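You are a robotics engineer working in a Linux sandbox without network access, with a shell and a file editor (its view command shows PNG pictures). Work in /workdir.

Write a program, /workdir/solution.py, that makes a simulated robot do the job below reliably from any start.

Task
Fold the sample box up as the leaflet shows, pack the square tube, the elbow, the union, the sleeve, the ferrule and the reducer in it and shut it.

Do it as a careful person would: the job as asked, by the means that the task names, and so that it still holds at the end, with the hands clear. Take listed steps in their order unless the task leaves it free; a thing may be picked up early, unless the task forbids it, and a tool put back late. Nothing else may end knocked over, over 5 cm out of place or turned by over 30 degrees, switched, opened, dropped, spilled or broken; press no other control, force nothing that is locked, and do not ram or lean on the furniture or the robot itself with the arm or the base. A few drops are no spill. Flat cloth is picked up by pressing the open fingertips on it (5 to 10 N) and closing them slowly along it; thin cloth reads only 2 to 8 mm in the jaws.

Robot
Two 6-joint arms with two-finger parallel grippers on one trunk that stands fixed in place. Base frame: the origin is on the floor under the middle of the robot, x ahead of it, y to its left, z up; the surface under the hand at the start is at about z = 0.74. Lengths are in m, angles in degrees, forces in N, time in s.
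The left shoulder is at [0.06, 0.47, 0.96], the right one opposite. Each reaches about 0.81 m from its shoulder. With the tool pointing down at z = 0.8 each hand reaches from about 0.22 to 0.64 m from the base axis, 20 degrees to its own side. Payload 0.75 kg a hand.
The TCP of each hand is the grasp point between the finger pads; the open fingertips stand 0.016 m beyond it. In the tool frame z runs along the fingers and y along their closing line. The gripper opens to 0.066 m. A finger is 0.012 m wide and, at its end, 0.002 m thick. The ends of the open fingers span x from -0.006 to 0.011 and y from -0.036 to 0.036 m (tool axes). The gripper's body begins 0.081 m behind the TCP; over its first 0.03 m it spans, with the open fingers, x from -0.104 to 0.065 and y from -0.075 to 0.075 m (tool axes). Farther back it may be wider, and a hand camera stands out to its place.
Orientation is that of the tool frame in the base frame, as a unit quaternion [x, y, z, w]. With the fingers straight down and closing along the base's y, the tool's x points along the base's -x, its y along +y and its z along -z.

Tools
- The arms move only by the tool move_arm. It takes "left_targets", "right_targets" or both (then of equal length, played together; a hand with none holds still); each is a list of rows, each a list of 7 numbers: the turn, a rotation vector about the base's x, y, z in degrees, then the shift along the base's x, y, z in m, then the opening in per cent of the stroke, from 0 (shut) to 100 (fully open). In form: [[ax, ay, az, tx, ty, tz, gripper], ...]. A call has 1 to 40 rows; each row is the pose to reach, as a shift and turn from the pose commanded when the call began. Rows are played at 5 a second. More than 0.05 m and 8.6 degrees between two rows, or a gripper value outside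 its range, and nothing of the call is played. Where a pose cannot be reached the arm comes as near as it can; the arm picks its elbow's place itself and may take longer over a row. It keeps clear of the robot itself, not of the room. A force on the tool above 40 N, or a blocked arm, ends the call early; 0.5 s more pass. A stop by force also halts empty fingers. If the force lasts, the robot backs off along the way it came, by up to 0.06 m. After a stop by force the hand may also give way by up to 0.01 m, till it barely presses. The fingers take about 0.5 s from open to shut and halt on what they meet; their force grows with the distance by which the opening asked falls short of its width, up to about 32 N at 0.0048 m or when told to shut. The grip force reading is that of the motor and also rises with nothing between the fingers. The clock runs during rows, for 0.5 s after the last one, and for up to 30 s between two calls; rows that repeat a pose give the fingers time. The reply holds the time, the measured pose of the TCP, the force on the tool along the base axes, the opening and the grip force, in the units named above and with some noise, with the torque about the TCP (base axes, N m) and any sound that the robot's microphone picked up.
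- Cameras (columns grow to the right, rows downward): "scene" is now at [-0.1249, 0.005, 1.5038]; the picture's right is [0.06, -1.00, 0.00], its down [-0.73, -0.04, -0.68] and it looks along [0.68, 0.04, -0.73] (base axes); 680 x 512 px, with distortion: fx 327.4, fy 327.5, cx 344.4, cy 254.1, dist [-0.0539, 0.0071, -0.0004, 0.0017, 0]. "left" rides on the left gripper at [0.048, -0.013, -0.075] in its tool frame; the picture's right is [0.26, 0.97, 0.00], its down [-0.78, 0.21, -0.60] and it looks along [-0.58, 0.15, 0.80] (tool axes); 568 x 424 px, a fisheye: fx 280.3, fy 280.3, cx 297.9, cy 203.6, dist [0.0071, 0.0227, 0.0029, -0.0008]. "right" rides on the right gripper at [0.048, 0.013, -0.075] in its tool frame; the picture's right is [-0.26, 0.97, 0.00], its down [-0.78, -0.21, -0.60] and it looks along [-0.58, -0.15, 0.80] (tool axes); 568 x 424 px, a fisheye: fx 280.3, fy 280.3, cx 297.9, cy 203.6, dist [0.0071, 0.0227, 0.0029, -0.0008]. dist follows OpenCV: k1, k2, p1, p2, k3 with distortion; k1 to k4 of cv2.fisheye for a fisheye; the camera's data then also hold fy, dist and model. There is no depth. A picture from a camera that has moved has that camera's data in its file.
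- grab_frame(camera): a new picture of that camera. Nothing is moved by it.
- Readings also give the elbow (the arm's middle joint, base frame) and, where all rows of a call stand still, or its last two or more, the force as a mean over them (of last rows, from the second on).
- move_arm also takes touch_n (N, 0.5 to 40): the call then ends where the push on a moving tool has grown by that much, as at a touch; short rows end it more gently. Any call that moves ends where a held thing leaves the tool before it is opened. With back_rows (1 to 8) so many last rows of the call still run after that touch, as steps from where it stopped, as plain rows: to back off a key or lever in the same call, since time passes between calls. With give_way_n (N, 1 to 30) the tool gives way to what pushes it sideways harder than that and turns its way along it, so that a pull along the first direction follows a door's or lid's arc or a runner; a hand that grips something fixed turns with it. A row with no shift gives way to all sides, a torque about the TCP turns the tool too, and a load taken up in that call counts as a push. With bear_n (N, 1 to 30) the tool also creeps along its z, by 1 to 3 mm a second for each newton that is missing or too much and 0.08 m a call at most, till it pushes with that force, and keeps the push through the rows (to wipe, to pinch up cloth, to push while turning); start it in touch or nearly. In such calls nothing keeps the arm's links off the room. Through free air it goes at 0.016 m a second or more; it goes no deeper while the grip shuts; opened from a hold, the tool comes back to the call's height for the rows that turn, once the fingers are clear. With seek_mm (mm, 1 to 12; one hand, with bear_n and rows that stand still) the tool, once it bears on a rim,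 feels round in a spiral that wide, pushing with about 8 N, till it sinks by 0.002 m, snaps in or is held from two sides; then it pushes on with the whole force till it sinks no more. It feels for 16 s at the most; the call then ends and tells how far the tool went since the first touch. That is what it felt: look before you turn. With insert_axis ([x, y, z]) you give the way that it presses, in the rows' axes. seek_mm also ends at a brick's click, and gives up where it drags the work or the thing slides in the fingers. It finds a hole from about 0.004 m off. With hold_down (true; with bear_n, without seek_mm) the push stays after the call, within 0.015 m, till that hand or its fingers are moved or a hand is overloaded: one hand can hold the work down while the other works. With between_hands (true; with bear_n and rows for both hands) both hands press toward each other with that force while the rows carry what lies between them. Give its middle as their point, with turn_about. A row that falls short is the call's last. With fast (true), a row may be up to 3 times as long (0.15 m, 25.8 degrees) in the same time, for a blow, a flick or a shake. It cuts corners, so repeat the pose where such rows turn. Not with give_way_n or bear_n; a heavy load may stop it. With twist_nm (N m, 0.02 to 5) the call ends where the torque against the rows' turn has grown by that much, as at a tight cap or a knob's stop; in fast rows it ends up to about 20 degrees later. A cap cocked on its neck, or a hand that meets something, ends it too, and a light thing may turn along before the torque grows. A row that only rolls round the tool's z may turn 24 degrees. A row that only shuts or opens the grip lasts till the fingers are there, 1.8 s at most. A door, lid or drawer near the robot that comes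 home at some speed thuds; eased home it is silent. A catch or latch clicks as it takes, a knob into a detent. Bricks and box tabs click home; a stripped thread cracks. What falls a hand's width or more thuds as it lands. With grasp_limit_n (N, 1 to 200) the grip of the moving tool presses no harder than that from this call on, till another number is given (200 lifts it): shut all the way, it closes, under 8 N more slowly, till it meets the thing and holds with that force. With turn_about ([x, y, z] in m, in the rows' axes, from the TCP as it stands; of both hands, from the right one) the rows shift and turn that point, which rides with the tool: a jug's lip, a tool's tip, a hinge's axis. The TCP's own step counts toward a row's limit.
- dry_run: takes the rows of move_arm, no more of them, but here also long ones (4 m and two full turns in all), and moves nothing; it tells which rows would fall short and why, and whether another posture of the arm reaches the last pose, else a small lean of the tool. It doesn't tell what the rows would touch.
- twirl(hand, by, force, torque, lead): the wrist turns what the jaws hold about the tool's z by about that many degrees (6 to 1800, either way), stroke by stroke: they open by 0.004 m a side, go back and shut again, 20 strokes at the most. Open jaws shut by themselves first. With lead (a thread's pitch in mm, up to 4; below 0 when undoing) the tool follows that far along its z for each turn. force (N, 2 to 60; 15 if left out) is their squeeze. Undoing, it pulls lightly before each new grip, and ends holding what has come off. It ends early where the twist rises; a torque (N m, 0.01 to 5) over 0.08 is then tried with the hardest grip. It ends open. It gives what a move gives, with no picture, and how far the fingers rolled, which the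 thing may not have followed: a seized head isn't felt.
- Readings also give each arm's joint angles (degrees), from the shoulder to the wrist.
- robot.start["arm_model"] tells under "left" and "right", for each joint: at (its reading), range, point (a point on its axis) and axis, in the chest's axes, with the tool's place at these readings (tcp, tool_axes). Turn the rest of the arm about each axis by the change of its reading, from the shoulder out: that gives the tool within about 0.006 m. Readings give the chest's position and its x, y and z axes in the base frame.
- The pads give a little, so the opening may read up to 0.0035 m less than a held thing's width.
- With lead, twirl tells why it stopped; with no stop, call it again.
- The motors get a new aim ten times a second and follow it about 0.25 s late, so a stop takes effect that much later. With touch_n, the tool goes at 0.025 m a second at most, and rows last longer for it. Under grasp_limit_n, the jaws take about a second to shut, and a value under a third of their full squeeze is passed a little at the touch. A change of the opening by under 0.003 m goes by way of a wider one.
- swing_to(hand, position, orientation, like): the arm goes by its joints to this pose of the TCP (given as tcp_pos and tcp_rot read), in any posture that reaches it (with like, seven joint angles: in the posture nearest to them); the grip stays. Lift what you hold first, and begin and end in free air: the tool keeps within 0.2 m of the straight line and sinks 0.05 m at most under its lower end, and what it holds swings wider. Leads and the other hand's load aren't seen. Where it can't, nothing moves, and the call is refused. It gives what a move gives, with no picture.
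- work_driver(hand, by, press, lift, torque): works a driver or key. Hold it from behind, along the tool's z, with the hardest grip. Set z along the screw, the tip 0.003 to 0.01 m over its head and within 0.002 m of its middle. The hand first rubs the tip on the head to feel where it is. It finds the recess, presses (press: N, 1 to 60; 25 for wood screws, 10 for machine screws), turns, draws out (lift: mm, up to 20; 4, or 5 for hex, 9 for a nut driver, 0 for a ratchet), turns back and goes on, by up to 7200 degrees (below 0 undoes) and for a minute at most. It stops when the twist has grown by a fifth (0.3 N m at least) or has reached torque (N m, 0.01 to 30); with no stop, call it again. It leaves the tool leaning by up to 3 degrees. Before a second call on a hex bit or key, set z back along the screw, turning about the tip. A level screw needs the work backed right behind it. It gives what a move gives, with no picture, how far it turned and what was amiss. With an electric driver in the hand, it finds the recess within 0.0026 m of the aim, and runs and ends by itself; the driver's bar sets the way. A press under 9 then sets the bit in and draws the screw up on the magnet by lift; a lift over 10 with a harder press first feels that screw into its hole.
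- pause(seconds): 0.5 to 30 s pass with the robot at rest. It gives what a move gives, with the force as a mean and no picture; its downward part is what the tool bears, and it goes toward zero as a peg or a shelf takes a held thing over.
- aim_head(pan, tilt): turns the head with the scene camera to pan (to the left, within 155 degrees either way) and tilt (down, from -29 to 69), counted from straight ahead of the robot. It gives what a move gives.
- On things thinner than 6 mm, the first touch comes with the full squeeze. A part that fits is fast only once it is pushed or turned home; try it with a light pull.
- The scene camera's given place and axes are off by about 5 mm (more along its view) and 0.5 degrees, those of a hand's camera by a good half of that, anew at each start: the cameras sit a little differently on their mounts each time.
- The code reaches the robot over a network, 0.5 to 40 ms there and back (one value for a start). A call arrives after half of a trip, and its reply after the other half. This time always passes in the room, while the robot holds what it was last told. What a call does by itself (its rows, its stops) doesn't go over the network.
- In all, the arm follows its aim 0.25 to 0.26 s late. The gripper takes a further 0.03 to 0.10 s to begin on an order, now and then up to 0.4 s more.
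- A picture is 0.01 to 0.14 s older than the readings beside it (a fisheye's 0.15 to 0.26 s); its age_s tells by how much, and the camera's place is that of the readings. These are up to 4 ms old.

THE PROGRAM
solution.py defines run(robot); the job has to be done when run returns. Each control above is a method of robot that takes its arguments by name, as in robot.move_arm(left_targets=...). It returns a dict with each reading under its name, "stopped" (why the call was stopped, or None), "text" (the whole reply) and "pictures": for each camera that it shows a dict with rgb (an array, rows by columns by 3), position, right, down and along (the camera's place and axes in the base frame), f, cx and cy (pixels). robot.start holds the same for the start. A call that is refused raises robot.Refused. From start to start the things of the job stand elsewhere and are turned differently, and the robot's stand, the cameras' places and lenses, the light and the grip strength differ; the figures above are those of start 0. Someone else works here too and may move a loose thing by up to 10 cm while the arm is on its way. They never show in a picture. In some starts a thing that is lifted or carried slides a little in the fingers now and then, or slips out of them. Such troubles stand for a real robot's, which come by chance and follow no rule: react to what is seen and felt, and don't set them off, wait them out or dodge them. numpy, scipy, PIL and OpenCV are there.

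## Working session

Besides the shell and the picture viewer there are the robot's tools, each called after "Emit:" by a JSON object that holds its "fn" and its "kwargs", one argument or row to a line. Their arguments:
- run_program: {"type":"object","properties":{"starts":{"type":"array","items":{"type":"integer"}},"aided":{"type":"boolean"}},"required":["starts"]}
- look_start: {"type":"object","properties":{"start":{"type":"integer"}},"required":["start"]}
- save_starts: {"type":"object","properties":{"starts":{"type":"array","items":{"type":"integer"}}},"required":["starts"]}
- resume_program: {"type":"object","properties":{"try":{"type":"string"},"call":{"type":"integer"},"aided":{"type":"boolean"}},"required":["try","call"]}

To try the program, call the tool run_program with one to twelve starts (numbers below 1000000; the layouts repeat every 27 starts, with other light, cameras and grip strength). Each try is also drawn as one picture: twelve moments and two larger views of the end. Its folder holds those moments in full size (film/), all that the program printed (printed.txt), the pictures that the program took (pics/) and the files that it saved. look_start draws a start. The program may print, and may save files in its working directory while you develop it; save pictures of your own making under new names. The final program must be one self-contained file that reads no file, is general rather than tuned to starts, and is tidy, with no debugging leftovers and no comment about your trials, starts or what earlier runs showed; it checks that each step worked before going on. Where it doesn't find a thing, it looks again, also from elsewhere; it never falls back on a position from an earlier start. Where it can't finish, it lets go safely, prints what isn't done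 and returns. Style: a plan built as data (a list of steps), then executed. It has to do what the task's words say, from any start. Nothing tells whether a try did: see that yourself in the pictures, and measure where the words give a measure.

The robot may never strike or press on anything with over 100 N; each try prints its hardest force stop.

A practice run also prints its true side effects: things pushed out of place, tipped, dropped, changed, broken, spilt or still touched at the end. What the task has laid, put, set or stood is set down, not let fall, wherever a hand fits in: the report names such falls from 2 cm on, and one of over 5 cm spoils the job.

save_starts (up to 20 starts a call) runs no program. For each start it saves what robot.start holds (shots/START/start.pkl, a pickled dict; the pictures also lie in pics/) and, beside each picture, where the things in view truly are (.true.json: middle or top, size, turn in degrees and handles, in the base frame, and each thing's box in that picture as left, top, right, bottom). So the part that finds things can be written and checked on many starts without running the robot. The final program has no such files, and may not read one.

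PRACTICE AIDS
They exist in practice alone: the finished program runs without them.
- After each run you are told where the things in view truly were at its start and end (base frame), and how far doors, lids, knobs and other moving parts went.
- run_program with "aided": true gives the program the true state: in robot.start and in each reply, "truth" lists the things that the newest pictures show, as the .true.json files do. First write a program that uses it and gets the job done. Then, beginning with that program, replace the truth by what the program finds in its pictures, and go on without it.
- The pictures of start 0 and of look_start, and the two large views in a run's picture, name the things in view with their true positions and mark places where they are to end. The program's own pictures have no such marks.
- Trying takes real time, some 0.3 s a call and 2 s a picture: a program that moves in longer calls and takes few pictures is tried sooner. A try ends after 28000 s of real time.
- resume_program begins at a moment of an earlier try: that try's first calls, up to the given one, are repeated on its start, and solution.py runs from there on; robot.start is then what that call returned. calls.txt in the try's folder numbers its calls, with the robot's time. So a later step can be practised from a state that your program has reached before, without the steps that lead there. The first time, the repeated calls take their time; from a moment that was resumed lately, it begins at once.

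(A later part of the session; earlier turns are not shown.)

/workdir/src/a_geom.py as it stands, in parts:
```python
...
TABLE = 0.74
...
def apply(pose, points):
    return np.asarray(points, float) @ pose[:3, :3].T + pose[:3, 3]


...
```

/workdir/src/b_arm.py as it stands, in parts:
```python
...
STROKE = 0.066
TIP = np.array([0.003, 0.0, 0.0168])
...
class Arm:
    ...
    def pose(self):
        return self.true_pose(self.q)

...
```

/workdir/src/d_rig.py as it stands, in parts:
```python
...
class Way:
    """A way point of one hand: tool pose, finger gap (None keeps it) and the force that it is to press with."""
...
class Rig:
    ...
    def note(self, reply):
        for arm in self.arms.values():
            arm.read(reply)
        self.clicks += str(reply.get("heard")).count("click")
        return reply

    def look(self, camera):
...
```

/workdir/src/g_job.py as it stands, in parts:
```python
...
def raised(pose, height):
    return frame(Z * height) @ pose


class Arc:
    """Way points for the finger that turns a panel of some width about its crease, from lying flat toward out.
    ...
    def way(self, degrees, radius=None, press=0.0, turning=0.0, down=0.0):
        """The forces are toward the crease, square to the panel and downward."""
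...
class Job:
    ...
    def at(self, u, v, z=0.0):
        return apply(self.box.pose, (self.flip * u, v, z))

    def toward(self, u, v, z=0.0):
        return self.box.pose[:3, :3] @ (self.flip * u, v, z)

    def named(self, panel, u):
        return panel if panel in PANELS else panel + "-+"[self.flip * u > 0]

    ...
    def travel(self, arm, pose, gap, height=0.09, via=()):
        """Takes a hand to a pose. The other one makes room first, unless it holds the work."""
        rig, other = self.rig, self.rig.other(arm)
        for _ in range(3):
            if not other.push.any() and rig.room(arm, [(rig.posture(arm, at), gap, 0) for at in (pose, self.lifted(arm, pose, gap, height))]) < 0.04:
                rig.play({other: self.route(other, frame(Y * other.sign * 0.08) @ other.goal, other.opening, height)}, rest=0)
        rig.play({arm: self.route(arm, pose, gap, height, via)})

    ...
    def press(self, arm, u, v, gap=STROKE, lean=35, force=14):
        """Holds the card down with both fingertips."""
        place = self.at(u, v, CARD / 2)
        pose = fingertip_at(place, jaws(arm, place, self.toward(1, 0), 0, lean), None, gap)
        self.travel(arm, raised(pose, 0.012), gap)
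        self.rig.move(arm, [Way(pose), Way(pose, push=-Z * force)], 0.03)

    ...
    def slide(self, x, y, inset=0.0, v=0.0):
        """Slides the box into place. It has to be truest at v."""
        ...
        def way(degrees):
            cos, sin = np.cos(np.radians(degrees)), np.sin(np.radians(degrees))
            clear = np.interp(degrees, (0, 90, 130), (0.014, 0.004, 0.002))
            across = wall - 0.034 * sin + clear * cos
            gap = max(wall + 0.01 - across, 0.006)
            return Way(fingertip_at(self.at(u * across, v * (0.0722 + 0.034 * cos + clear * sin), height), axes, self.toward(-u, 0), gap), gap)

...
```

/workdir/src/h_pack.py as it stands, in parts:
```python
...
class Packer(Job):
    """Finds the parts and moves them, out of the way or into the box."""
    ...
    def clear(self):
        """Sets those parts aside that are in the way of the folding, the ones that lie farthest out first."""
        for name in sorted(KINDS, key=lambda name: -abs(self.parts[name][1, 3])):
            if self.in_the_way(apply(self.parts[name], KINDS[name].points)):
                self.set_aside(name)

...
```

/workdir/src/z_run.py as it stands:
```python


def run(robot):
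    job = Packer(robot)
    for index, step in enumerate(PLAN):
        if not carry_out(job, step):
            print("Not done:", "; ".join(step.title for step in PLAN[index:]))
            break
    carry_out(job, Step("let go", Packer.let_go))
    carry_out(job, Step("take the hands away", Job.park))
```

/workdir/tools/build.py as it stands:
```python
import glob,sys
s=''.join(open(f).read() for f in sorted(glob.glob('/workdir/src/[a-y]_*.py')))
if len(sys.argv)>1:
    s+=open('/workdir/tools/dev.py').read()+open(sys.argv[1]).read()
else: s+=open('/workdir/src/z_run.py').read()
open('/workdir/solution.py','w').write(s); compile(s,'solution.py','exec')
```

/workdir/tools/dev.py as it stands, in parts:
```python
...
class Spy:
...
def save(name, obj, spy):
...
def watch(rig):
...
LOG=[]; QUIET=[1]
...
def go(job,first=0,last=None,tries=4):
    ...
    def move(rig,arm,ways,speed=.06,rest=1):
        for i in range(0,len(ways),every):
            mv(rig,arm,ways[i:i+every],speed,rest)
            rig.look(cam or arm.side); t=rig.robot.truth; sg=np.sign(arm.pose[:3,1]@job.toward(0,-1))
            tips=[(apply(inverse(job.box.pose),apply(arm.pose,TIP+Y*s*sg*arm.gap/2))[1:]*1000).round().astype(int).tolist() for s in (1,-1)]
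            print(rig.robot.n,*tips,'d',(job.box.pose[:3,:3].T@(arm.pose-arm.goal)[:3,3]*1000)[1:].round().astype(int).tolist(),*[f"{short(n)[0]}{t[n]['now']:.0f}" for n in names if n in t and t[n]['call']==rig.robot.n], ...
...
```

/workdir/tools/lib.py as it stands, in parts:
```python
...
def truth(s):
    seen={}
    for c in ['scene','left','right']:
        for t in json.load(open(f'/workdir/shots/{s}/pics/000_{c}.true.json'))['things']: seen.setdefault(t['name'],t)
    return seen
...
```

Emit:
{"fn": "run_program", "kwargs": {
  "starts": [0,2,7],
  "aided": true
}}

```text
start 0: the program ran to its end; ended at 658 s after 484 calls; force stops 0; side effects: none; picture: runs/063_start0/film.png
truly, at the start (base frame, m): sample box middle [0.427, -0.007, 0.741], turned 45.0 degrees; square tube middle [0.364, 0.471, 0.75], turned 99.0 degrees; sample box inside top [0.426, -0.006, 0.742], turned 45.0 degrees; elbow middle [0.533, 0.265, 0.752], turned -130.0 degrees; union middle [0.372, 0.302, 0.755], turned 70.0 degrees; sleeve middle [0.295, -0.196, 0.75], turned 131.0 degrees; ferrule middle [0.484, -0.36, 0.751], turned -45.0 degrees; reducer middle [0.404, -0.33, 0.755], turned 157.0 degrees; sample box right back ear middle [0.446, 0.155, 0.741], turned to 0.0 degrees (shut 90.0, open 0.0); sample box right lid wing middle [0.367, 0.221, 0.741], turned to 0.0 degrees (shut 90.0, open 0.0); sample box back wall middle [0.355, 0.065, 0.741], turned to -0.0 degrees (shut 90.0, open 0.0); sample box lid middle [0.286, 0.134, 0.741], turned to -0.0 degrees (shut 90.0, open 0.0); sample box right side middle [0.518, 0.083, 0.741], turned to -0.0 degrees (shut 90.0, open 0.0); sample box left side middle [0.336, -0.098, 0.741], turned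 to 0.0 degrees (shut 90.0, open 0.0); sample box lid flap middle [0.219, 0.201, 0.741], turned to 0.0 degrees (shut 90.0, open 0.0); sample box left front ear middle [0.408, -0.169, 0.741], turned to -0.0 degrees (shut 90.0, open 0.0)
truly, at the end (base frame, m): sample box middle [0.382, -0.006, 0.741], turned 2.0 degrees; square tube middle [0.364, 0.471, 0.75], turned 99.0 degrees; sample box inside top [0.381, -0.004, 0.742], turned 2.0 degrees; elbow middle [0.521, 0.401, 0.752], turned -53.0 degrees; union middle [0.383, 0.374, 0.755], turned -179.0 degrees; sleeve middle [0.305, -0.409, 0.75], turned 85.0 degrees; ferrule middle [0.484, -0.36, 0.751], turned -45.0 degrees; reducer middle [0.385, -0.349, 0.755], turned 173.0 degrees; sample box wall top middle [0.385, -0.115, 0.785], turned to 28.6 degrees (shut 90.0, open 0.0); sample box inner wall middle [0.384, -0.09, 0.796], turned to 82.0 degrees (shut 90.0, open 0.0); sample box front wall middle [0.385, -0.097, 0.762], turned to 50.2 degrees (shut 90.0, open 0.0); sample box left front ear middle [0.309, -0.081, 0.771], turned to 87.6 degrees (shut 90.0, open 0.0); sample box lid middle [0.375, 0.194, 0.741], turned to -0.0 degrees (shut 90.0, open 0.0); sample box left lid wing middle [0.256, 0.194, 0.741], turned to 0.2 degrees (shut 90.0, open 0.0); sample box left back ear middle [0.304, 0.064, 0.771], turned to 90.1 degrees (shut 90.0, open 0.0); sample box back wall middle [0.378, 0.096, 0.741], turned to 0.0 degrees (shut 90.0, open 0.0)
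truly, parts that move: sample box right back ear turns from 90 (shut) to 0 (open) degrees: 0 at the start, -25.3 to 172 on the way, 89.8 at the end; sample box right lid wing turns from 90 (shut) to 0 (open) degrees: 0 at the start, 0 to 0.3 on the way, 0.3 at the end; sample box back wall turns from 90 (shut) to 0 (open) degrees: -0 at the start, -0.3 to 1.1 on the way, 0 at the end; sample box lid turns from 90 (shut) to 0 (open) degrees: -0 at the start, -0.1 to 0.2 on the way, -0 at the end; sample box right side turns from 90 (shut) to 0 (open) degrees: -0 at the start, -0 to 155.5 on the way, 87.9 at the end; sample box left side turns from 90 (shut) to 0 (open) degrees: 0 at the start, 0 to 159.2 on the way, 89.4 at the end; sample box lid flap turns from 90 (shut) to 0 (open) degrees: 0 at the start, 0 to 0.4 on the way, 0.3 at the end; sample box left front ear turns from 90 (shut) to 0 (open) degrees: -0 at the start, -56.8 to 171.3 on the way, 87.6 at the end
0 27 
1 29 <29 squ 0.76 e6 elb 1.01 e12 uni 1.11 e7 sle 1.05 e3 fer 1.09 e4 red 1.55 e5>
2 65 (31 red 1.42 d2 e3) gap 40.8 gap 40.8 (38 red 1.51 d1 e4) (40 uni 1.63 d2 e5) gap 33.6 gap 33.6 (47 uni 1.53 d0 e5) (49 elb 1.57 d6 e9) gap 23.6 gap 23.6 (56 elb 1.46 d3 e6) (58 sle 1.15 d2 e4) gap 31.8 gap 31.8 (65 sle 1.21 d1 e3)
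3 119 [71 0.87] [77 0.85] [83 0.87] [89 0.88] [95 0.87] 49 48+ [119 0.93 Rside 84 Rfe -29 Rbe -29]
4 156 [125 0.89 Rfe -24/-23] [131 0.88] 52 52+ [156 0.92 Lside 84 Lfe -31/-31 Lbe -33/-33]
5 173 [162 0.88] [173 0.92 Rfe 91]
6 183 [183 0.89 Lfe 88/90]
7 193 [193 0.88 Rbe 92]
8 203 [203 0.86 Lbe 92/91]
DONE t 380.6
9 245 51 50+
bend the inner wall up: the hands would meet
9 251 [251 0.86 top 15/0 inner 6/24]
10 280 [280 0.88 top 76/2 inner 7/84]
  [318 move_arm] stopped in row 3 (right hand): the held thing left the tool
11 385 [286 0.82 Rside 81/81 Rfe 91/90 Rbe 90/90 Lside 83/83] w8.2 w6.1 w6.4 w6.3 w6.2 w6.3 w6.0 clicks 0 [385 0.86 front 48/50 top 66/28 inner 46/82]
roll the front wall over the ears: the fold is not as it should be
  [417 move_arm] stopped in row 3 (right hand): the held thing left the tool
11 484 [389 0.87 front 50/50 top 36/28 inner 76/82] [395 0.82] w6.1 w6.5 w6.3 w6.2 w5.9 w6.5 w6.1 clicks 0 [484 0.87 front 48/50 top 61/29 inner 51/82]
roll the front wall over the ears: the fold is not as it should be
NOT DONE roll the front wall over the ears

start 2: the program ran to its end; ended at 354 s after 202 calls; force stops 0; side effects: sample box is still touched; picture: runs/063_start2/film.png
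truly, at the start (base frame, m): sample box middle [0.426, 0.021, 0.741], turned 173.0 degrees; square tube middle [0.651, 0.369, 0.75], turned -138.0 degrees; sample box inside top [0.426, 0.02, 0.742], turned 173.0 degrees; elbow middle [0.546, 0.326, 0.752], turned -113.0 degrees; union middle [0.682, 0.211, 0.755], turned 12.0 degrees; sleeve middle [0.641, -0.43, 0.75], turned -112.0 degrees; ferrule middle [0.501, -0.42, 0.751], turned 22.0 degrees; reducer middle [0.627, -0.342, 0.755], turned -126.0 degrees; sample box lid flap middle [0.391, -0.27, 0.741], turned to 0.0 degrees (shut 90.0, open 0.0); sample box lid middle [0.402, -0.177, 0.741], turned to -0.0 degrees (shut 90.0, open 0.0); sample box left lid wing middle [0.519, -0.195, 0.741], turned to 0.0 degrees (shut 90.0, open 0.0); sample box back wall middle [0.414, -0.079, 0.741], turned to -0.0 degrees (shut 90.0, open 0.0); sample box right lid wing middle [0.284, -0.166, 0.741], turned to 0.0 degrees (shut 90.0, open 0.0); sample box left back ear middle [0.541, -0.094, 0.741], turned to 0.0 degrees (shut 90.0, open 0.0); sample box right side middle [0.299, 0.037, 0.741], turned to -0.0 degrees (shut 90.0, open 0.0); sample box right front ear middle [0.311, 0.138, 0.741], turned to -0.0 degrees (shut 90.0, open 0.0)
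truly, at the end (base frame, m): sample box middle [0.468, -0.003, 0.741], turned 179.0 degrees; square tube middle [0.651, 0.369, 0.75], turned -138.0 degrees; sample box inside top [0.468, -0.004, 0.742], turned 179.0 degrees; elbow middle [0.543, 0.35, 0.752], turned -49.0 degrees; union middle [0.682, 0.211, 0.755], turned 12.0 degrees; sleeve middle [0.641, -0.43, 0.75], turned -112.0 degrees; ferrule middle [0.501, -0.42, 0.751], turned 22.0 degrees; reducer middle [0.578, -0.515, 0.755], turned -141.0 degrees; sample box right front ear middle [0.344, 0.101, 0.752], turned to 0.2 degrees (shut 90.0, open 0.0); sample box right side middle [0.342, -0.001, 0.752], turned to 24.8 degrees (shut 90.0, open 0.0); sample box left side middle [0.574, -0.004, 0.768], turned to 78.6 degrees (shut 90.0, open 0.0); sample box back wall middle [0.466, -0.104, 0.741], turned to 0.1 degrees (shut 90.0, open 0.0); sample box front wall middle [0.469, 0.099, 0.741], turned to 0.1 degrees (shut 90.0, open 0.0); sample box left back ear middle [0.58, -0.105, 0.766], turned to -16.0 degrees (shut 90.0, open 0.0); sample box wall top middle [0.47, 0.128, 0.741], turned to -0.0 degrees (shut 90.0, open 0.0); sample box left front ear middle [0.583, 0.096, 0.766], turned to -15.2 degrees (shut 90.0, open 0.0)
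truly, parts that move: sample box lid flap turns from 90 (shut) to 0 (open) degrees: 0 at the start, 0 to 0.5 on the way, 0.5 at the end; sample box lid turns from 90 (shut) to 0 (open) degrees: -0 at the start, -0 to 0.1 on the way, 0 at the end; sample box left lid wing turns from 90 (shut) to 0 (open) degrees: 0 at the start, 0 to 0.3 on the way, 0.3 at the end; sample box back wall turns from 90 (shut) to 0 (open) degrees: -0 at the start, -0.1 to 0.2 on the way, 0.1 at the end; sample box right lid wing turns from 90 (shut) to 0 (open) degrees: 0 at the start, 0 to 0.2 on the way, 0.2 at the end; sample box left back ear turns from 90 (shut) to 0 (open) degrees: 0 at the start, -18.4 to 0.1 on the way, -16 at the end; sample box right side turns from 90 (shut) to 0 (open) degrees: -0 at the start, -0 to 50.2 on the way, 24.8 at the end; sample box right front ear turns from 90 (shut) to 0 (open) degrees: -0 at the start, -0 to 0.3 on the way, 0.2 at the end
0 27 
1 29 <29 squ 0.87 e13 elb 1.17 e15 uni 1.07 e12 sle 1.12 e5 fer 1.09 e4 red 1.46 e7>
2 47 (31 red 1.43 d2 e8) gap 40.5 gap 40.5 (38 red 1.57 d2 e8) (40 elb 1.57 d1 e14) gap 23.5 gap 23.5 (47 elb 1.38 d3 e11)
3 83 [53 0.86 ERR 9mm -0deg t0] [59 0.86 ERR 10mm -0deg t0] 47 47+ [83 0.90 Lside 81 Lfe -19 Lbe -19]
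4 147 [89 0.90 Lfe -18/-16 Lbe -19/-17] [95 0.90] 53 53 51 52 47 46 46 46
stand the near side wall up: an edge could not be lifted off the table
4 202 [152 0.89 Rside 17 Rfe 0/0 Rbe -1] [158 0.87] 49 48 45 42 32 25 41 32
stand the near side wall up: an edge could not be lifted off the table
NOT DONE stand the near side wall up

start 7: the program crashed; ended at 1108 s after 608 calls; force stops 0; side effects: none; picture: runs/063_start7/film.png
truly, at the start (base frame, m): sample box middle [0.442, 0.01, 0.741], turned 180.0 degrees; square tube middle [0.298, 0.448, 0.75], turned -30.0 degrees; sample box inside top [0.442, 0.009, 0.742], turned 180.0 degrees; elbow middle [0.475, 0.386, 0.752], turned -103.0 degrees; union middle [0.596, 0.264, 0.755], turned 92.0 degrees; sleeve middle [0.518, -0.3, 0.752], turned 121.0 degrees; ferrule middle [0.389, -0.353, 0.751], turned -144.0 degrees; reducer middle [0.466, -0.507, 0.755], turned -48.0 degrees; sample box lid middle [0.441, -0.19, 0.741], turned to 0.0 degrees (shut 90.0, open 0.0); sample box right lid wing middle [0.323, -0.193, 0.741], turned to -0.0 degrees (shut 90.0, open 0.0); sample box back wall middle [0.442, -0.092, 0.741], turned to -0.0 degrees (shut 90.0, open 0.0); sample box right back ear middle [0.314, -0.091, 0.741], turned to -0.0 degrees (shut 90.0, open 0.0); sample box lid flap middle [0.441, -0.284, 0.741], turned to -0.0 degrees (shut 90.0, open 0.0); sample box right front ear middle [0.315, 0.112, 0.741], turned to -0.0 degrees (shut 90.0, open 0.0); sample box left lid wing middle [0.56, -0.194, 0.741], turned to 0.0 degrees (shut 90.0, open 0.0); sample box right side middle [0.314, 0.01, 0.741], turned to -0.0 degrees (shut 90.0, open 0.0)
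truly, at the end (base frame, m): sample box middle [0.354, 0.002, 0.741], turned -179.0 degrees; square tube middle [0.309, 0.022, 0.752], turned -138.0 degrees; sample box inside top [0.354, 0.0, 0.742], turned -179.0 degrees; elbow middle [0.363, 0.02, 0.754], turned -1.0 degrees; union middle [0.414, 0.02, 0.757], turned -179.0 degrees; sleeve middle [0.528, -0.387, 0.75], turned 105.0 degrees; ferrule middle [0.387, -0.387, 0.751], turned -162.0 degrees; reducer middle [0.466, -0.507, 0.755], turned -48.0 degrees; sample box wall top middle [0.353, 0.074, 0.795], turned to 92.0 degrees (shut 90.0, open 0.0); sample box inner wall middle [0.353, 0.071, 0.768], turned to 87.3 degrees (shut 90.0, open 0.0); sample box front wall middle [0.353, 0.076, 0.768], turned to 89.5 degrees (shut 90.0, open 0.0); sample box left side middle [0.455, 0.003, 0.768], turned to 89.3 degrees (shut 90.0, open 0.0); sample box left back ear middle [0.427, -0.07, 0.768], turned to 89.7 degrees (shut 90.0, open 0.0); sample box right back ear middle [0.282, -0.072, 0.768], turned to 89.5 degrees (shut 90.0, open 0.0); sample box right side middle [0.252, 0.001, 0.768], turned to 89.3 degrees (shut 90.0, open 0.0); sample box back wall middle [0.355, -0.097, 0.753], turned to 27.2 degrees (shut 90.0, open 0.0)
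truly, parts that move: sample box lid turns from 90 (shut) to 0 (open) degrees: 0 at the start, -1.3 to 26 on the way, 8.1 at the end; sample box right lid wing turns from 90 (shut) to 0 (open) degrees: -0 at the start, -0 to 172 on the way, 91.9 at the end; sample box back wall turns from 90 (shut) to 0 (open) degrees: -0 at the start, -0.3 to 27.2 on the way, 27.2 at the end; sample box right back ear turns from 90 (shut) to 0 (open) degrees: -0 at the start, -31.8 to 170.4 on the way, 89.5 at the end; sample box lid flap turns from 90 (shut) to 0 (open) degrees: -0 at the start, -0.1 to 105.7 on the way, 54.6 at the end; sample box right front ear turns from 90 (shut) to 0 (open) degrees: -0 at the start, -52.3 to 172 on the way, 89.6 at the end; sample box left lid wing turns from 90 (shut) to 0 (open) degrees: 0 at the start, 0 to 172 on the way, 91.1 at the end; sample box right side turns from 90 (shut) to 0 (open) degrees: -0 at the start, -0 to 157.8 on the way, 89.3 at the end
                ~~~~~~~~~~~~~~^^^^^^^^^^^^^^^^^^^^^^^^^^^^^^^^^^^^^^^^^^^^^^^^
  File "solution.py", line 1607, in move_part
    distance, angle = self.sight(arm, name, 0.05)
                      ~~~~~~~~~~^^^^^^^^^^^^^^^^^
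  File "solution.py", line 1589, in sight
    score, pose = refine_part(picture, kind, before, distance)
                  ~~~~~~~~~~~^^^^^^^^^^^^^^^^^^^^^^^^^^^^^^^^^
  File "solution.py", line 904, in refine_part
    view = TopView(picture, pose[:3, 3], span + 0.07, cell)
  File "solution.py", line 849, in __init__
    self.colours = np.stack([picture.sample(layer, pixels) for layer in picture.colours], -1).astype(np.float32)
                                                                        ^^^^^^^^^^^^^^^
    val = self.func(instance)
  File "solution.py", line 122, in colours
    lit = light > np.percentile(light[light > 0], 90) - 0.5
                  ~~~~~~~~~~~~~^^^^^^^^^^^^^^^^^^^^^^
    return _quantile_unchecked(
        a, q, axis, out, overwrite_input, method, keepdims, weights)
    return _ureduce(a,
                    func=_quantile_ureduce_func,
    ...<5 lines>...
                    overwrite_input=overwrite_input,
                    method=method)
    r = func(a, **kwargs)
    result = _quantile(arr,
                       quantiles=q,
    ...<2 lines>...
                       out=out,
                       weights=wgt)
    slices_having_nans = np.isnan(arr[-1, ...])
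                                  ~~~^^^^^^^^^
IndexError: index -1 is out of bounds for axis 0 with size 0
```

```bash
cd /workdir && grep -v '^  *File\|^    ' runs/063_start7/printed.txt | cut -c1-260 | sed -n '10,34p'; echo; awk '$1<330' runs/063_start7/steps.txt | head -70; echo; head -22 runs/063_start0/steps.txt
```

```text
DONE t 364.8
9 253 52 52 51+
bend the inner wall up: the hands would meet
9 259 [259 0.87 top 19/20]
10 288 [288 0.89 top 83/83]
  [342 move_arm] heard: click, click
11 351 [294 0.82 Rside 85/83 Lside 81/81 Lfe 93/90 Lbe 90/91] w8.1 w6.4 clicks 2 [351 0.88 front 91/90 top 69/88 inner 103/91]
DONE t 537.6
12 382 [357 0.83] 40 43+ [382 0.90 Lwing 91]
13 450 [388 0.84 Lwing 90/91] 47 46 46 45 45 44 44 44
stand the near wing up: an edge could not be lifted off the table
13 495 [455 0.90 Rwing 2/0] [461 0.83] 46 47 46+ [495 0.86 Rwing 93/92]
14 528 [501 0.81] 43 44+ [528 0.88 flap 52/55]
15 556 [534 0.80] [540 0.80] [556 0.88 back 29 lid 7/8]
16 558 <558 squ 0.75 e5 elb 1.06 e6 uni 1.06 e6 sle 1.16 e8 fer 0.91 e7 red 1.55 e7>
17 567 (560 squ 0.92 d3 e3) gap 19.1 gap 19.1 (567 squ 0.55 d2 e5)
pack the square tube: the square tube is not where it should be
17 573 [571 0.84] <573 squ 0.89 e4 elb 1.08 e6 uni 1.06 e6 sle 1.15 e8 fer 0.91 e6 red 1.55 e7>
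18 582 (575 elb 1.58 d1 e6) gap 23.1 gap 22.6 (582 elb 0.57 d2 e3)
pack the elbow: the elbow is not where it should be
18 588 [586 0.81] <588 squ 0.72 e80/48 elb 0.81 e5 uni 1.05 e6 sle 1.15 e8 fer 0.90 e7 red 1.54 e7>
19 597 (590 uni 1.56 d3 e4) gap 31.7 gap 31.7 (597 uni 0.59 d3 e5)
pack the union: the union is not where it should be
19 608 [601 0.83] <606 squ 0.73 e294/60 elb 0.83 e3 uni 0.72 e663/-46 sle 1.15 e8 fer 0.89 e6 red 1.57 e7>
Traceback (most recent call last):

199 [-97, 7] [-97, 7] d [-2, 3] f0 t0 i0 
202 [-197, -1] [-131, 5] d [-1, -1] f0 t0 i0 
204 [-184, -1] [-118, 7] d [3, 1] f0 t0 i-0 
206 [-183, -1] [-118, 7] d [1, 0] f0 t0 i-0 
208 [-183, -1] [-117, 7] d [0, 0] f0 t1 i-0 
210 [-183, 0] [-117, 8] d [0, -1] f0 t1 i0 
212 [-181, 7] [-116, 15] d [1, -1] f0 t4 i4 
214 [-160, 28] [-98, 48] d [15, 4] f0 t0 i-0 
216 [-193, 11] [-127, 18] d [0, 0] f0 t0 i-0 
218 [-196, -1] [-130, 5] d [-3, -1] f0 t0 i-0 
220 [-181, -1] [-115, 7] d [4, 0] f0 t1 i-0 
222 [-180, -1] [-115, 7] d [0, 0] f0 t1 i-0 
224 [-181, 0] [-115, 8] d [0, 1] f0 t1 i0 
226 [-180, 0] [-115, 8] d [0, 0] f0 t1 i0 
228 [-179, 6] [-114, 14] d [0, -2] f0 t4 i4 
230 [-159, 27] [-96, 48] d [14, 3] f0 t1 i0 
232 [-192, 13] [-126, 20] d [0, 2] f0 t1 i0 
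234 [-194, -1] [-129, 5] d [-2, -1] f0 t1 i0 
236 [-178, -1] [-113, 7] d [5, 0] f0 t1 i0 
238 [-178, -1] [-112, 7] d [1, 0] f0 t1 i0 
240 [-177, 2] [-111, 10] d [1, 4] f0 t2 i2 
242 [-176, 3] [-111, 11] d [2, 3] f0 t3 i2 
244 [-175, 6] [-110, 14] d [2, -1] f0 t4 i4 
246 [-166, 26] [-103, 46] d [4, 3] f0 t17 i16 
248 [-147, 42] [-87, 70] d [4, 0] f0 t42 i17 
250 [-161, 55] [-101, 82] d [-2, 0] f0 t20 i3 
252 [-182, 32] [-119, 51] d [0, 1] f0 t20 i3 
255 [-97, 13] [-97, 12] d [-2, 8] f-0 t20 i3 
262 [40, 6] [40, 5] d [-2, 1] i3 
265 [-179, 6] [-114, 13] d [0, 0] f0 t20 i3 
267 [-158, 31] [-94, 47] d [2, 3] f5 t36 i10 
269 [-141, 40] [-77, 57] d [2, 1] f10 t46 i13 
271 [-122, 41] [-63, 56] d [2, 1] f9 t75 i16 
273 [-106, 32] [-74, 40] d [1, 0] f5 t110 i14 
275 [-95, 17] [-70, 23] d [-1, 0] f-0 t141 i14 
277 [-92, 8] [-68, 14] d [-1, 0] f-0 t158 i13 
279 [-96, 22] [-72, 28] d [-1, 1] f0 t137 i9 
281 [-115, 40] [-69, 51] d [1, 1] f2 t100 i5 
283 [-142, 40] [-79, 56] d [1, 1] f1 t83 i5 
291 [43, 5] [43, 5] d [2, 1] i5 
297 [-129, 29] [-128, 29] d [0, -1] f-0 t81 i7 
299 [-119, 56] [-118, 56] d [0, -1] f30 t60 i4 
301 [-120, 53] [-120, 53] d [2, 1] f26 t65 i3 
303 [-155, 5] [-89, 12] d [0, -1] f17 t66 i3 
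305 [-121, 21] [-56, 32] d [1, 0] f27 t70 i3 
307 [-95, 39] [-32, 56] d [0, 4] f63 t70 i3 
309 [-79, 42] [-33, 89] d [1, 0] f82 t70 i3 
311 [-74, 42] [-28, 89] d [2, 0] f88 t69 i3 
313 [-73, 44] [-44, 74] d [3, 2] f90 t66 i3 
315 [-74, 41] [-41, 61] d [2, 0] f88 t78 i5 
317 [-74, 37] [-39, 53] d [2, 0] f89 t90 i6 
319 [-75, 37] [-39, 51] d [2, 4] f86 t91 i10 
321 [-74, 38] [-39, 49] d [3, 10] f86 t82 i23 
323 [-72, 38] [-42, 46] d [4, 13] f89 t48 i66 
325 [-71, 38] [-44, 45] d [6, 17] f91 t24 i96 
327 [-71, 39] [-46, 43] d [9, 20] f91 t20 i103 
329 [-71, 41] [-47, 42] d [11, 21] f91 t18 i110 

207 [-93, 6] [-92, 6] d [3, 2] f0 t0 i0 
210 [-197, -1] [-132, 6] d [-2, 0] f0 t0 i0 
212 [-182, -1] [-117, 7] d [4, 1] f0 t0 i-0 
214 [-181, -1] [-116, 7] d [1, 0] f0 t0 i-0 
216 [-181, -1] [-116, 7] d [0, 1] f0 t1 i0 
218 [-181, 0] [-116, 8] d [1, -1] f0 t1 i0 
220 [-180, 7] [-115, 15] d [1, -1] f0 t4 i4 
222 [-161, 27] [-98, 47] d [13, 3] f0 t0 i-0 
224 [-192, 11] [-127, 18] d [1, 0] f0 t0 i-0 
226 [-194, -1] [-129, 5] d [-1, 0] f0 t0 i-0 
228 [-179, -1] [-114, 7] d [5, 0] f0 t0 i-0 
230 [-179, -1] [-113, 7] d [1, 0] f0 t1 i-0 
232 [-178, 1] [-113, 9] d [1, 3] f0 t1 i0 
234 [-178, 2] [-113, 10] d [1, 1] f0 t1 i1 
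236 [-177, 8] [-112, 16] d [1, 1] f0 t4 i4 
238 [-170, 28] [-107, 48] d [2, 5] f0 t14 i15 
240 [-151, 47] [-91, 75] d [2, 5] f0 t14 i43 
242 [-160, 56] [-100, 82] d [1, 0] f0 t0 i24 
244 [-184, 32] [-121, 51] d [0, 1] f0 t0 i24 
247 [-98, 16] [-98, 16] d [-3, 11] f0 t0 i24 
254 [43, 6] [43, 6] d [2, 2] i24 
257 [-180, 6] [-114, 13] d [0, 0] f0 t0 i24 
```

View /workdir/runs/063_start7/film.png

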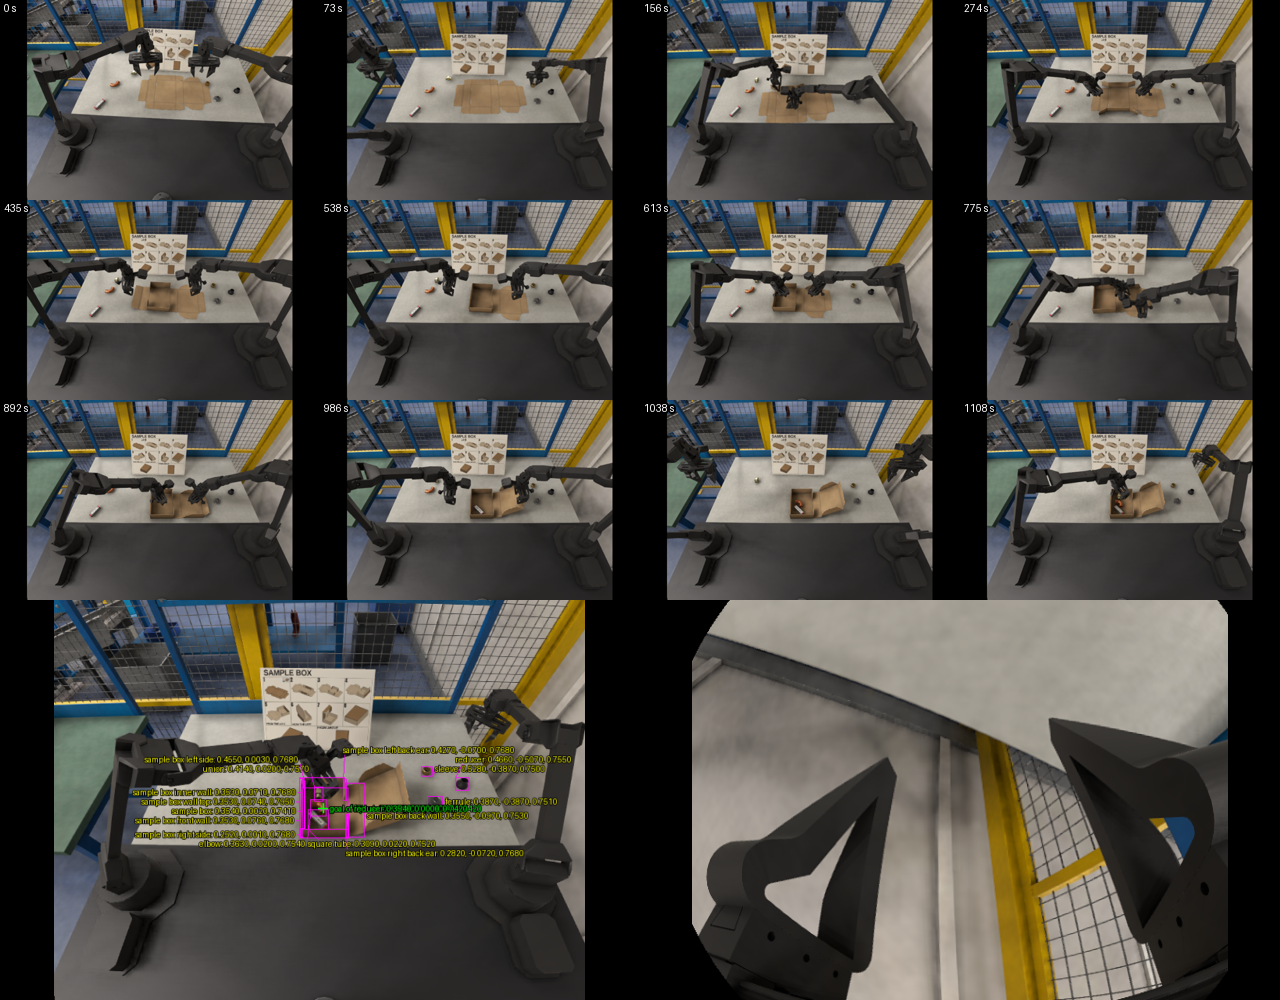

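```bash
cd /workdir && cat > exp/e13.py <<'E'

def run(robot):
    spy=Spy(robot); job=Packer(spy); watch(job.rig); rig=job.rig
    if not go(job,0,3,tries=2): return
    job.slide(0.413,0,0.179,-0.052); LOG.clear(); save('a',job,spy); print('saved',spy.n)
    u=-1; name={'side+':'right side','side-':'left side'}[job.named('side',u)]; arm=job.front
    job.press(job.rear,-0.025*u,0.0,0.045,38,18)
    def ang():
        rig.look(arm.side); t=spy.truth.get(name); return t['now'] if t and t['call']==spy.n else np.nan
    first=True
    for tilt,end,force,down,speed in ((6,6,5,5,.01),(6,6,8,5,.01),(6,6,5,5,.04),(0,0,5,5,.04),(-8,-8,5,5,.04),(0,-12,5,5,.04),(15,15,5,5,.04),(6,6,5,14,.04),(0,10,5,14,.04),(-8,-8,8,5,.04),(6,6,3,5,.04),(25,25,5,5,.04)):
        arc=Arc(arm,job.at(0.101*u,-0.052),job.toward(u,0),0.0543,0,(tilt,tilt,tilt)); arc2=Arc(arm,arc.hinge,arc.out,0.0543,0,(end,end,end))
        def beyond(ways,speed=0.01,rest=1):
            rig.move(arm,ways,speed,rest); return (arm.goal-arm.pose)[:3,3]@arc.out
        above=raised(arc.way(0,arc.width+0.01).pose,0.008)
        if first: job.travel(arm,above,STROKE); first=False
        edge=arc.width
        rig.move(arm,[Way(above),arc.way(0,edge+0.01,down=down)],0.03)
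        for _ in range(2): edge-=beyond([arc.way(0,edge,force+1.5,down=down)],rest=2)
        a0=ang()
        b=beyond([arc.way(0,edge,force+.5,down=2.5),arc.way(0,edge,force),arc.way(2,edge,force),arc2.way(12,edge,force+1,1)],speed,0)
        z=apply(arm.pose,TIP+Y*np.sign(arm.pose[:3,1]@arc.out)*STROKE/2)[2]-TABLE
        A=[ang()]
        for _ in range(3): rig.note(spy.pause(seconds=1)); A.append(ang())
        print((tilt,end,force,down,speed),f'edge {edge*1000:.0f} a0 {a0:.1f} b {b*1000:.0f} z {z*1000:.0f}',np.array(A),f'b {(arm.goal-arm.pose)[:3,3]@arc.out*1000:.0f}')
        rig.move(arm,[arc2.way(12,edge+0.012),Way(above)],0.05,rest=0)
E
python3 tools/build.py exp/e13.py
```

```text
(no output)
```

Emit:
{"fn": "run_program", "kwargs": {
  "starts": [2,12],
  "aided": true
}}

```text
start 2: the program ran to its end; ended at 208 s after 80 calls; force stops 0; side effects: sample elbow on the floor; sample elbow was dropped, not set down; picture: runs/064_start2/film.png
truly, at the start (base frame, m): sample box middle [0.426, 0.021, 0.741], turned 173.0 degrees; square tube middle [0.651, 0.369, 0.75], turned -138.0 degrees; sample box inside top [0.426, 0.02, 0.742], turned 173.0 degrees; elbow middle [0.546, 0.326, 0.752], turned -113.0 degrees; union middle [0.682, 0.211, 0.755], turned 12.0 degrees; sleeve middle [0.641, -0.43, 0.75], turned -112.0 degrees; ferrule middle [0.501, -0.42, 0.751], turned 22.0 degrees; reducer middle [0.627, -0.342, 0.755], turned -126.0 degrees; sample box lid flap middle [0.391, -0.27, 0.741], turned to 0.0 degrees (shut 90.0, open 0.0); sample box lid middle [0.402, -0.177, 0.741], turned to -0.0 degrees (shut 90.0, open 0.0); sample box left lid wing middle [0.519, -0.195, 0.741], turned to 0.0 degrees (shut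 90.0, open 0.0); sample box back wall middle [0.414, -0.079, 0.741], turned to -0.0 degrees (shut 90.0, open 0.0); sample box right lid wing middle [0.284, -0.166, 0.741], turned to 0.0 degrees (shut 90.0, open 0.0); sample box left back ear middle [0.541, -0.094, 0.741], turned to 0.0 degrees (shut 90.0, open 0.0); sample box right side middle [0.299, 0.037, 0.741], turned to -0.0 degrees (shut 90.0, open 0.0); sample box right front ear middle [0.311, 0.138, 0.741], turned to -0.0 degrees (shut 90.0, open 0.0)
truly, at the end (base frame, m): sample box middle [0.426, 0.021, 0.741], turned 173.0 degrees; square tube middle [0.651, 0.369, 0.75], turned -138.0 degrees; sample box inside top [0.426, 0.02, 0.742], turned 173.0 degrees; union middle [0.682, 0.211, 0.755], turned 12.0 degrees; sleeve middle [0.641, -0.43, 0.75], turned -112.0 degrees; ferrule middle [0.501, -0.42, 0.751], turned 22.0 degrees; reducer middle [0.569, -0.495, 0.755], turned -140.0 degrees; sample box left back ear middle [0.541, -0.094, 0.741], turned to 0.0 degrees (shut 90.0, open 0.0); sample box left front ear middle [0.565, 0.107, 0.741], turned to -0.0 degrees (shut 90.0, open 0.0); sample box front wall middle [0.438, 0.123, 0.741], turned to -0.0 degrees (shut 90.0, open 0.0); sample box wall top middle [0.442, 0.152, 0.741], turned to -0.0 degrees (shut 90.0, open 0.0); sample box left lid wing middle [0.519, -0.195, 0.741], turned to 0.0 degrees (shut 90.0, open 0.0); sample box inner wall middle [0.445, 0.18, 0.741], turned to -0.0 degrees (shut 90.0, open 0.0); sample box back wall middle [0.414, -0.079, 0.741], turned to -0.0 degrees (shut 90.0, open 0.0); sample box left side middle [0.553, 0.006, 0.741], turned to 0.0 degrees (shut 90.0, open 0.0); sample box lid middle [0.402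, -0.177, 0.741], turned to -0.0 degrees (shut 90.0, open 0.0)
truly, parts that move: sample box lid flap turns from 90 (shut) to 0 (open) degrees: 0 at the start, 0 to 0 on the way, 0 at the end; sample box lid turns from 90 (shut) to 0 (open) degrees: -0 at the start, -0 to -0 on the way, -0 at the end; sample box left lid wing turns from 90 (shut) to 0 (open) degrees: 0 at the start, 0 to 0 on the way, 0 at the end; sample box back wall turns from 90 (shut) to 0 (open) degrees: -0 at the start, -0 to -0 on the way, -0 at the end; sample box right lid wing turns from 90 (shut) to 0 (open) degrees: 0 at the start, 0 to 0 on the way, 0 at the end; sample box left back ear turns from 90 (shut) to 0 (open) degrees: 0 at the start, 0 to 0 on the way, 0 at the end; sample box right side turns from 90 (shut) to 0 (open) degrees: -0 at the start, -0 to -0 on the way, -0 at the end; sample box right front ear turns from 90 (shut) to 0 (open) degrees: -0 at the start, -0 to -0 on the way, -0 at the end
0 27 
1 29 <29 squ 0.89 e15 elb 1.16 e15 uni 1.01 e12/9 sle 1.14 e7 fer 1.09 e4 red 1.48 e7>
2 47 (31 red 1.44 d2 e8) gap 40.6 gap 40.6 (38 red 1.57 d1 e8) (40 elb 1.56 d1 e14) gap 23.4 gap 23.4 (47 elb 0.58 d20 e19/-19 tilt21)
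make room for folding: the elbow is not where it should be
  [52 move_arm] heard: thud, thud
2 80 [51 0.92] <80 squ 1.05 e13 elb 0.57 MISS uni 1.14 e12 sle 1.30 e6 fer 1.15 e7 red 1.65 e7>
make room for folding: not found: elbow
NOT DONE make room for folding

start 12: the program crashed; ended at 166 s after 111 calls; force stops 1, the hardest at 40 N; side effects: sample box is still touched; sample box right side is still touched; picture: runs/064_start12/film.png
truly, at the start (base frame, m): sample box middle [0.409, 0.037, 0.741], turned -180.0 degrees; square tube middle [0.642, 0.426, 0.75], turned 44.0 degrees; sample box inside top [0.409, 0.036, 0.742], turned -180.0 degrees; elbow middle [0.422, 0.386, 0.752], turned -74.0 degrees; union middle [0.674, 0.343, 0.755], turned -92.0 degrees; sleeve middle [0.631, -0.371, 0.75], turned 3.0 degrees; ferrule middle [0.408, -0.326, 0.751], turned -142.0 degrees; reducer middle [0.309, -0.344, 0.755], turned -159.0 degrees; sample box inner wall middle [0.408, 0.198, 0.741], turned to -0.0 degrees (shut 90.0, open 0.0); sample box wall top middle [0.408, 0.169, 0.741], turned to -0.0 degrees (shut 90.0, open 0.0); sample box front wall middle [0.408, 0.139, 0.741], turned to -0.0 degrees (shut 90.0, open 0.0); sample box right lid wing middle [0.292, -0.167, 0.741], turned to 0.0 degrees (shut 90.0, open 0.0); sample box right front ear middle [0.281, 0.138, 0.741], turned to -0.0 degrees (shut 90.0, open 0.0); sample box right back ear middle [0.282, -0.064, 0.741], turned to 0.0 degrees (shut 90.0, open 0.0); sample box lid middle [0.41, -0.162, 0.741], turned to 0.0 degrees (shut 90.0, open 0.0); sample box back wall middle [0.41, -0.064, 0.741], turned to -0.0 degrees (shut 90.0, open 0.0)
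truly, at the end (base frame, m): sample box middle [0.484, -0.016, 0.741], turned 175.0 degrees; square tube middle [0.642, 0.426, 0.75], turned 44.0 degrees; sample box inside top [0.483, -0.017, 0.742], turned 175.0 degrees; elbow middle [0.422, 0.386, 0.752], turned -74.0 degrees; union middle [0.674, 0.343, 0.755], turned -92.0 degrees; ferrule middle [0.445, -0.397, 0.751], turned -171.0 degrees; reducer middle [0.349, -0.416, 0.755], turned 171.0 degrees; sample box right side middle [0.356, -0.005, 0.741], turned to 0.0 degrees (shut 90.0, open 0.0); sample box right front ear middle [0.366, 0.096, 0.741], turned to 0.1 degrees (shut 90.0, open 0.0); sample box back wall middle [0.474, -0.118, 0.741], turned to 0.1 degrees (shut 90.0, open 0.0); sample box front wall middle [0.493, 0.085, 0.741], turned to 0.4 degrees (shut 90.0, open 0.0); sample box left side middle [0.611, -0.028, 0.741], turned to 0.2 degrees (shut 90.0, open 0.0); sample box wall top middle [0.495, 0.114, 0.741], turned to -0.1 degrees (shut 90.0, open 0.0); sample box left back ear middle [0.602, -0.128, 0.741], turned to 0.1 degrees (shut 90.0, open 0.0); sample box left front ear middle [0.62, 0.073, 0.741], turned to -0.0 degrees (shut 90.0, open 0.0); sample box right back ear middle [0.347, -0.105, 0.741], turned to 0.1 degrees (shut 90.0, open 0.0)
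truly, parts that move: sample box inner wall turns from 90 (shut) to 0 (open) degrees: -0 at the start, -0 to 0.1 on the way, 0.1 at the end; sample box wall top turns from 90 (shut) to 0 (open) degrees: -0 at the start, -0.1 to -0 on the way, -0.1 at the end; sample box front wall turns from 90 (shut) to 0 (open) degrees: -0 at the start, -0 to 0.5 on the way, 0.4 at the end; sample box right lid wing turns from 90 (shut) to 0 (open) degrees: 0 at the start, 0 to 0.1 on the way, 0.1 at the end; sample box right front ear turns from 90 (shut) to 0 (open) degrees: -0 at the start, -0 to 0.1 on the way, 0.1 at the end; sample box right back ear turns from 90 (shut) to 0 (open) degrees: 0 at the start, 0 to 0.1 on the way, 0.1 at the end; sample box lid turns from 90 (shut) to 0 (open) degrees: 0 at the start, 0 to 0 on the way, 0 at the end; sample box back wall turns from 90 (shut) to 0 (open) degrees: -0 at the start, -0 to 0.1 on the way, 0.1 at the end
0 27 
1 29 <29 squ 0.83 e8 elb 1.20 e3 uni 1.03 e6 sle 1.13 e5 fer 1.12 e3 red 1.39 e3>
2 47 (31 red 1.05 d3 e1) gap 40.7 gap 40.7 (38 red 1.47 d2 e1) (40 fer 1.00 d3 e2) gap 24.2 gap 24.2 (47 fer 1.05 d4 e2)
DONE t 85.7
saved 54
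(6, 6, 5, 5, 0.01) edge 51 a0 0.0 b 17 z 12 [0.6 0.6 0.6 0.6] b 22
(6, 6, 8, 5, 0.01) edge 44 a0 0.8 b 6 z 3 [4.5 5.2 5.9 6.5] b 8
(6, 6, 5, 5, 0.04) edge 36 a0 0.1 b -0 z 3 [2.5 0.6 0.6 0.6] b 21
(0, 0, 5, 5, 0.04) edge 36 a0 0.0 b 0 z 5 [3.2 1.  1.  1. ] b 23
  [111 move_arm] stopped in row 5 (left hand): the force on the tool passed its limit at 40 N 
Traceback (most recent call last):
  File "solution.py", line 1930, in run
    for _ in range(2): edge-=beyond([arc.way(0,edge,force+1.5,down=down)],rest=2)
                             ~~~~~~^^^^^^^^^^^^^^^^^^^^^^^^^^^^^^^^^^^^^^^^^^^^^^
  File "solution.py", line 1925, in beyond
    rig.move(arm,ways,speed,rest); return (arm.goal-arm.pose)[:3,3]@arc.out
    ~~~~~~~~^^^^^^^^^^^^^^^^^^^^^
  File "solution.py", line 684, in move
    self.play({arm: self.trace(arm, ways, speed)}, rest)
    ~~~~~~~~~^^^^^^^^^^^^^^^^^^^^^^^^^^^^^^^^^^^^^^^^^^^
  File "solution.py", line 1831, in checked
    return play(self,tracks,rest,**k)
  File "solution.py", line 652, in play
    orders = orders[self.send(orders):]
                    ~~~~~~~~~^^^^^^^^
  File "solution.py", line 680, in send
    raise Halted(stop if reply["stopped"] else "a pose was out of reach")
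<run_path>.Halted: stopped in row 5 (left hand): the force on the tool passed its limit at 40 N (the readings are from after the stop); the commanded pose is now the measured one
```

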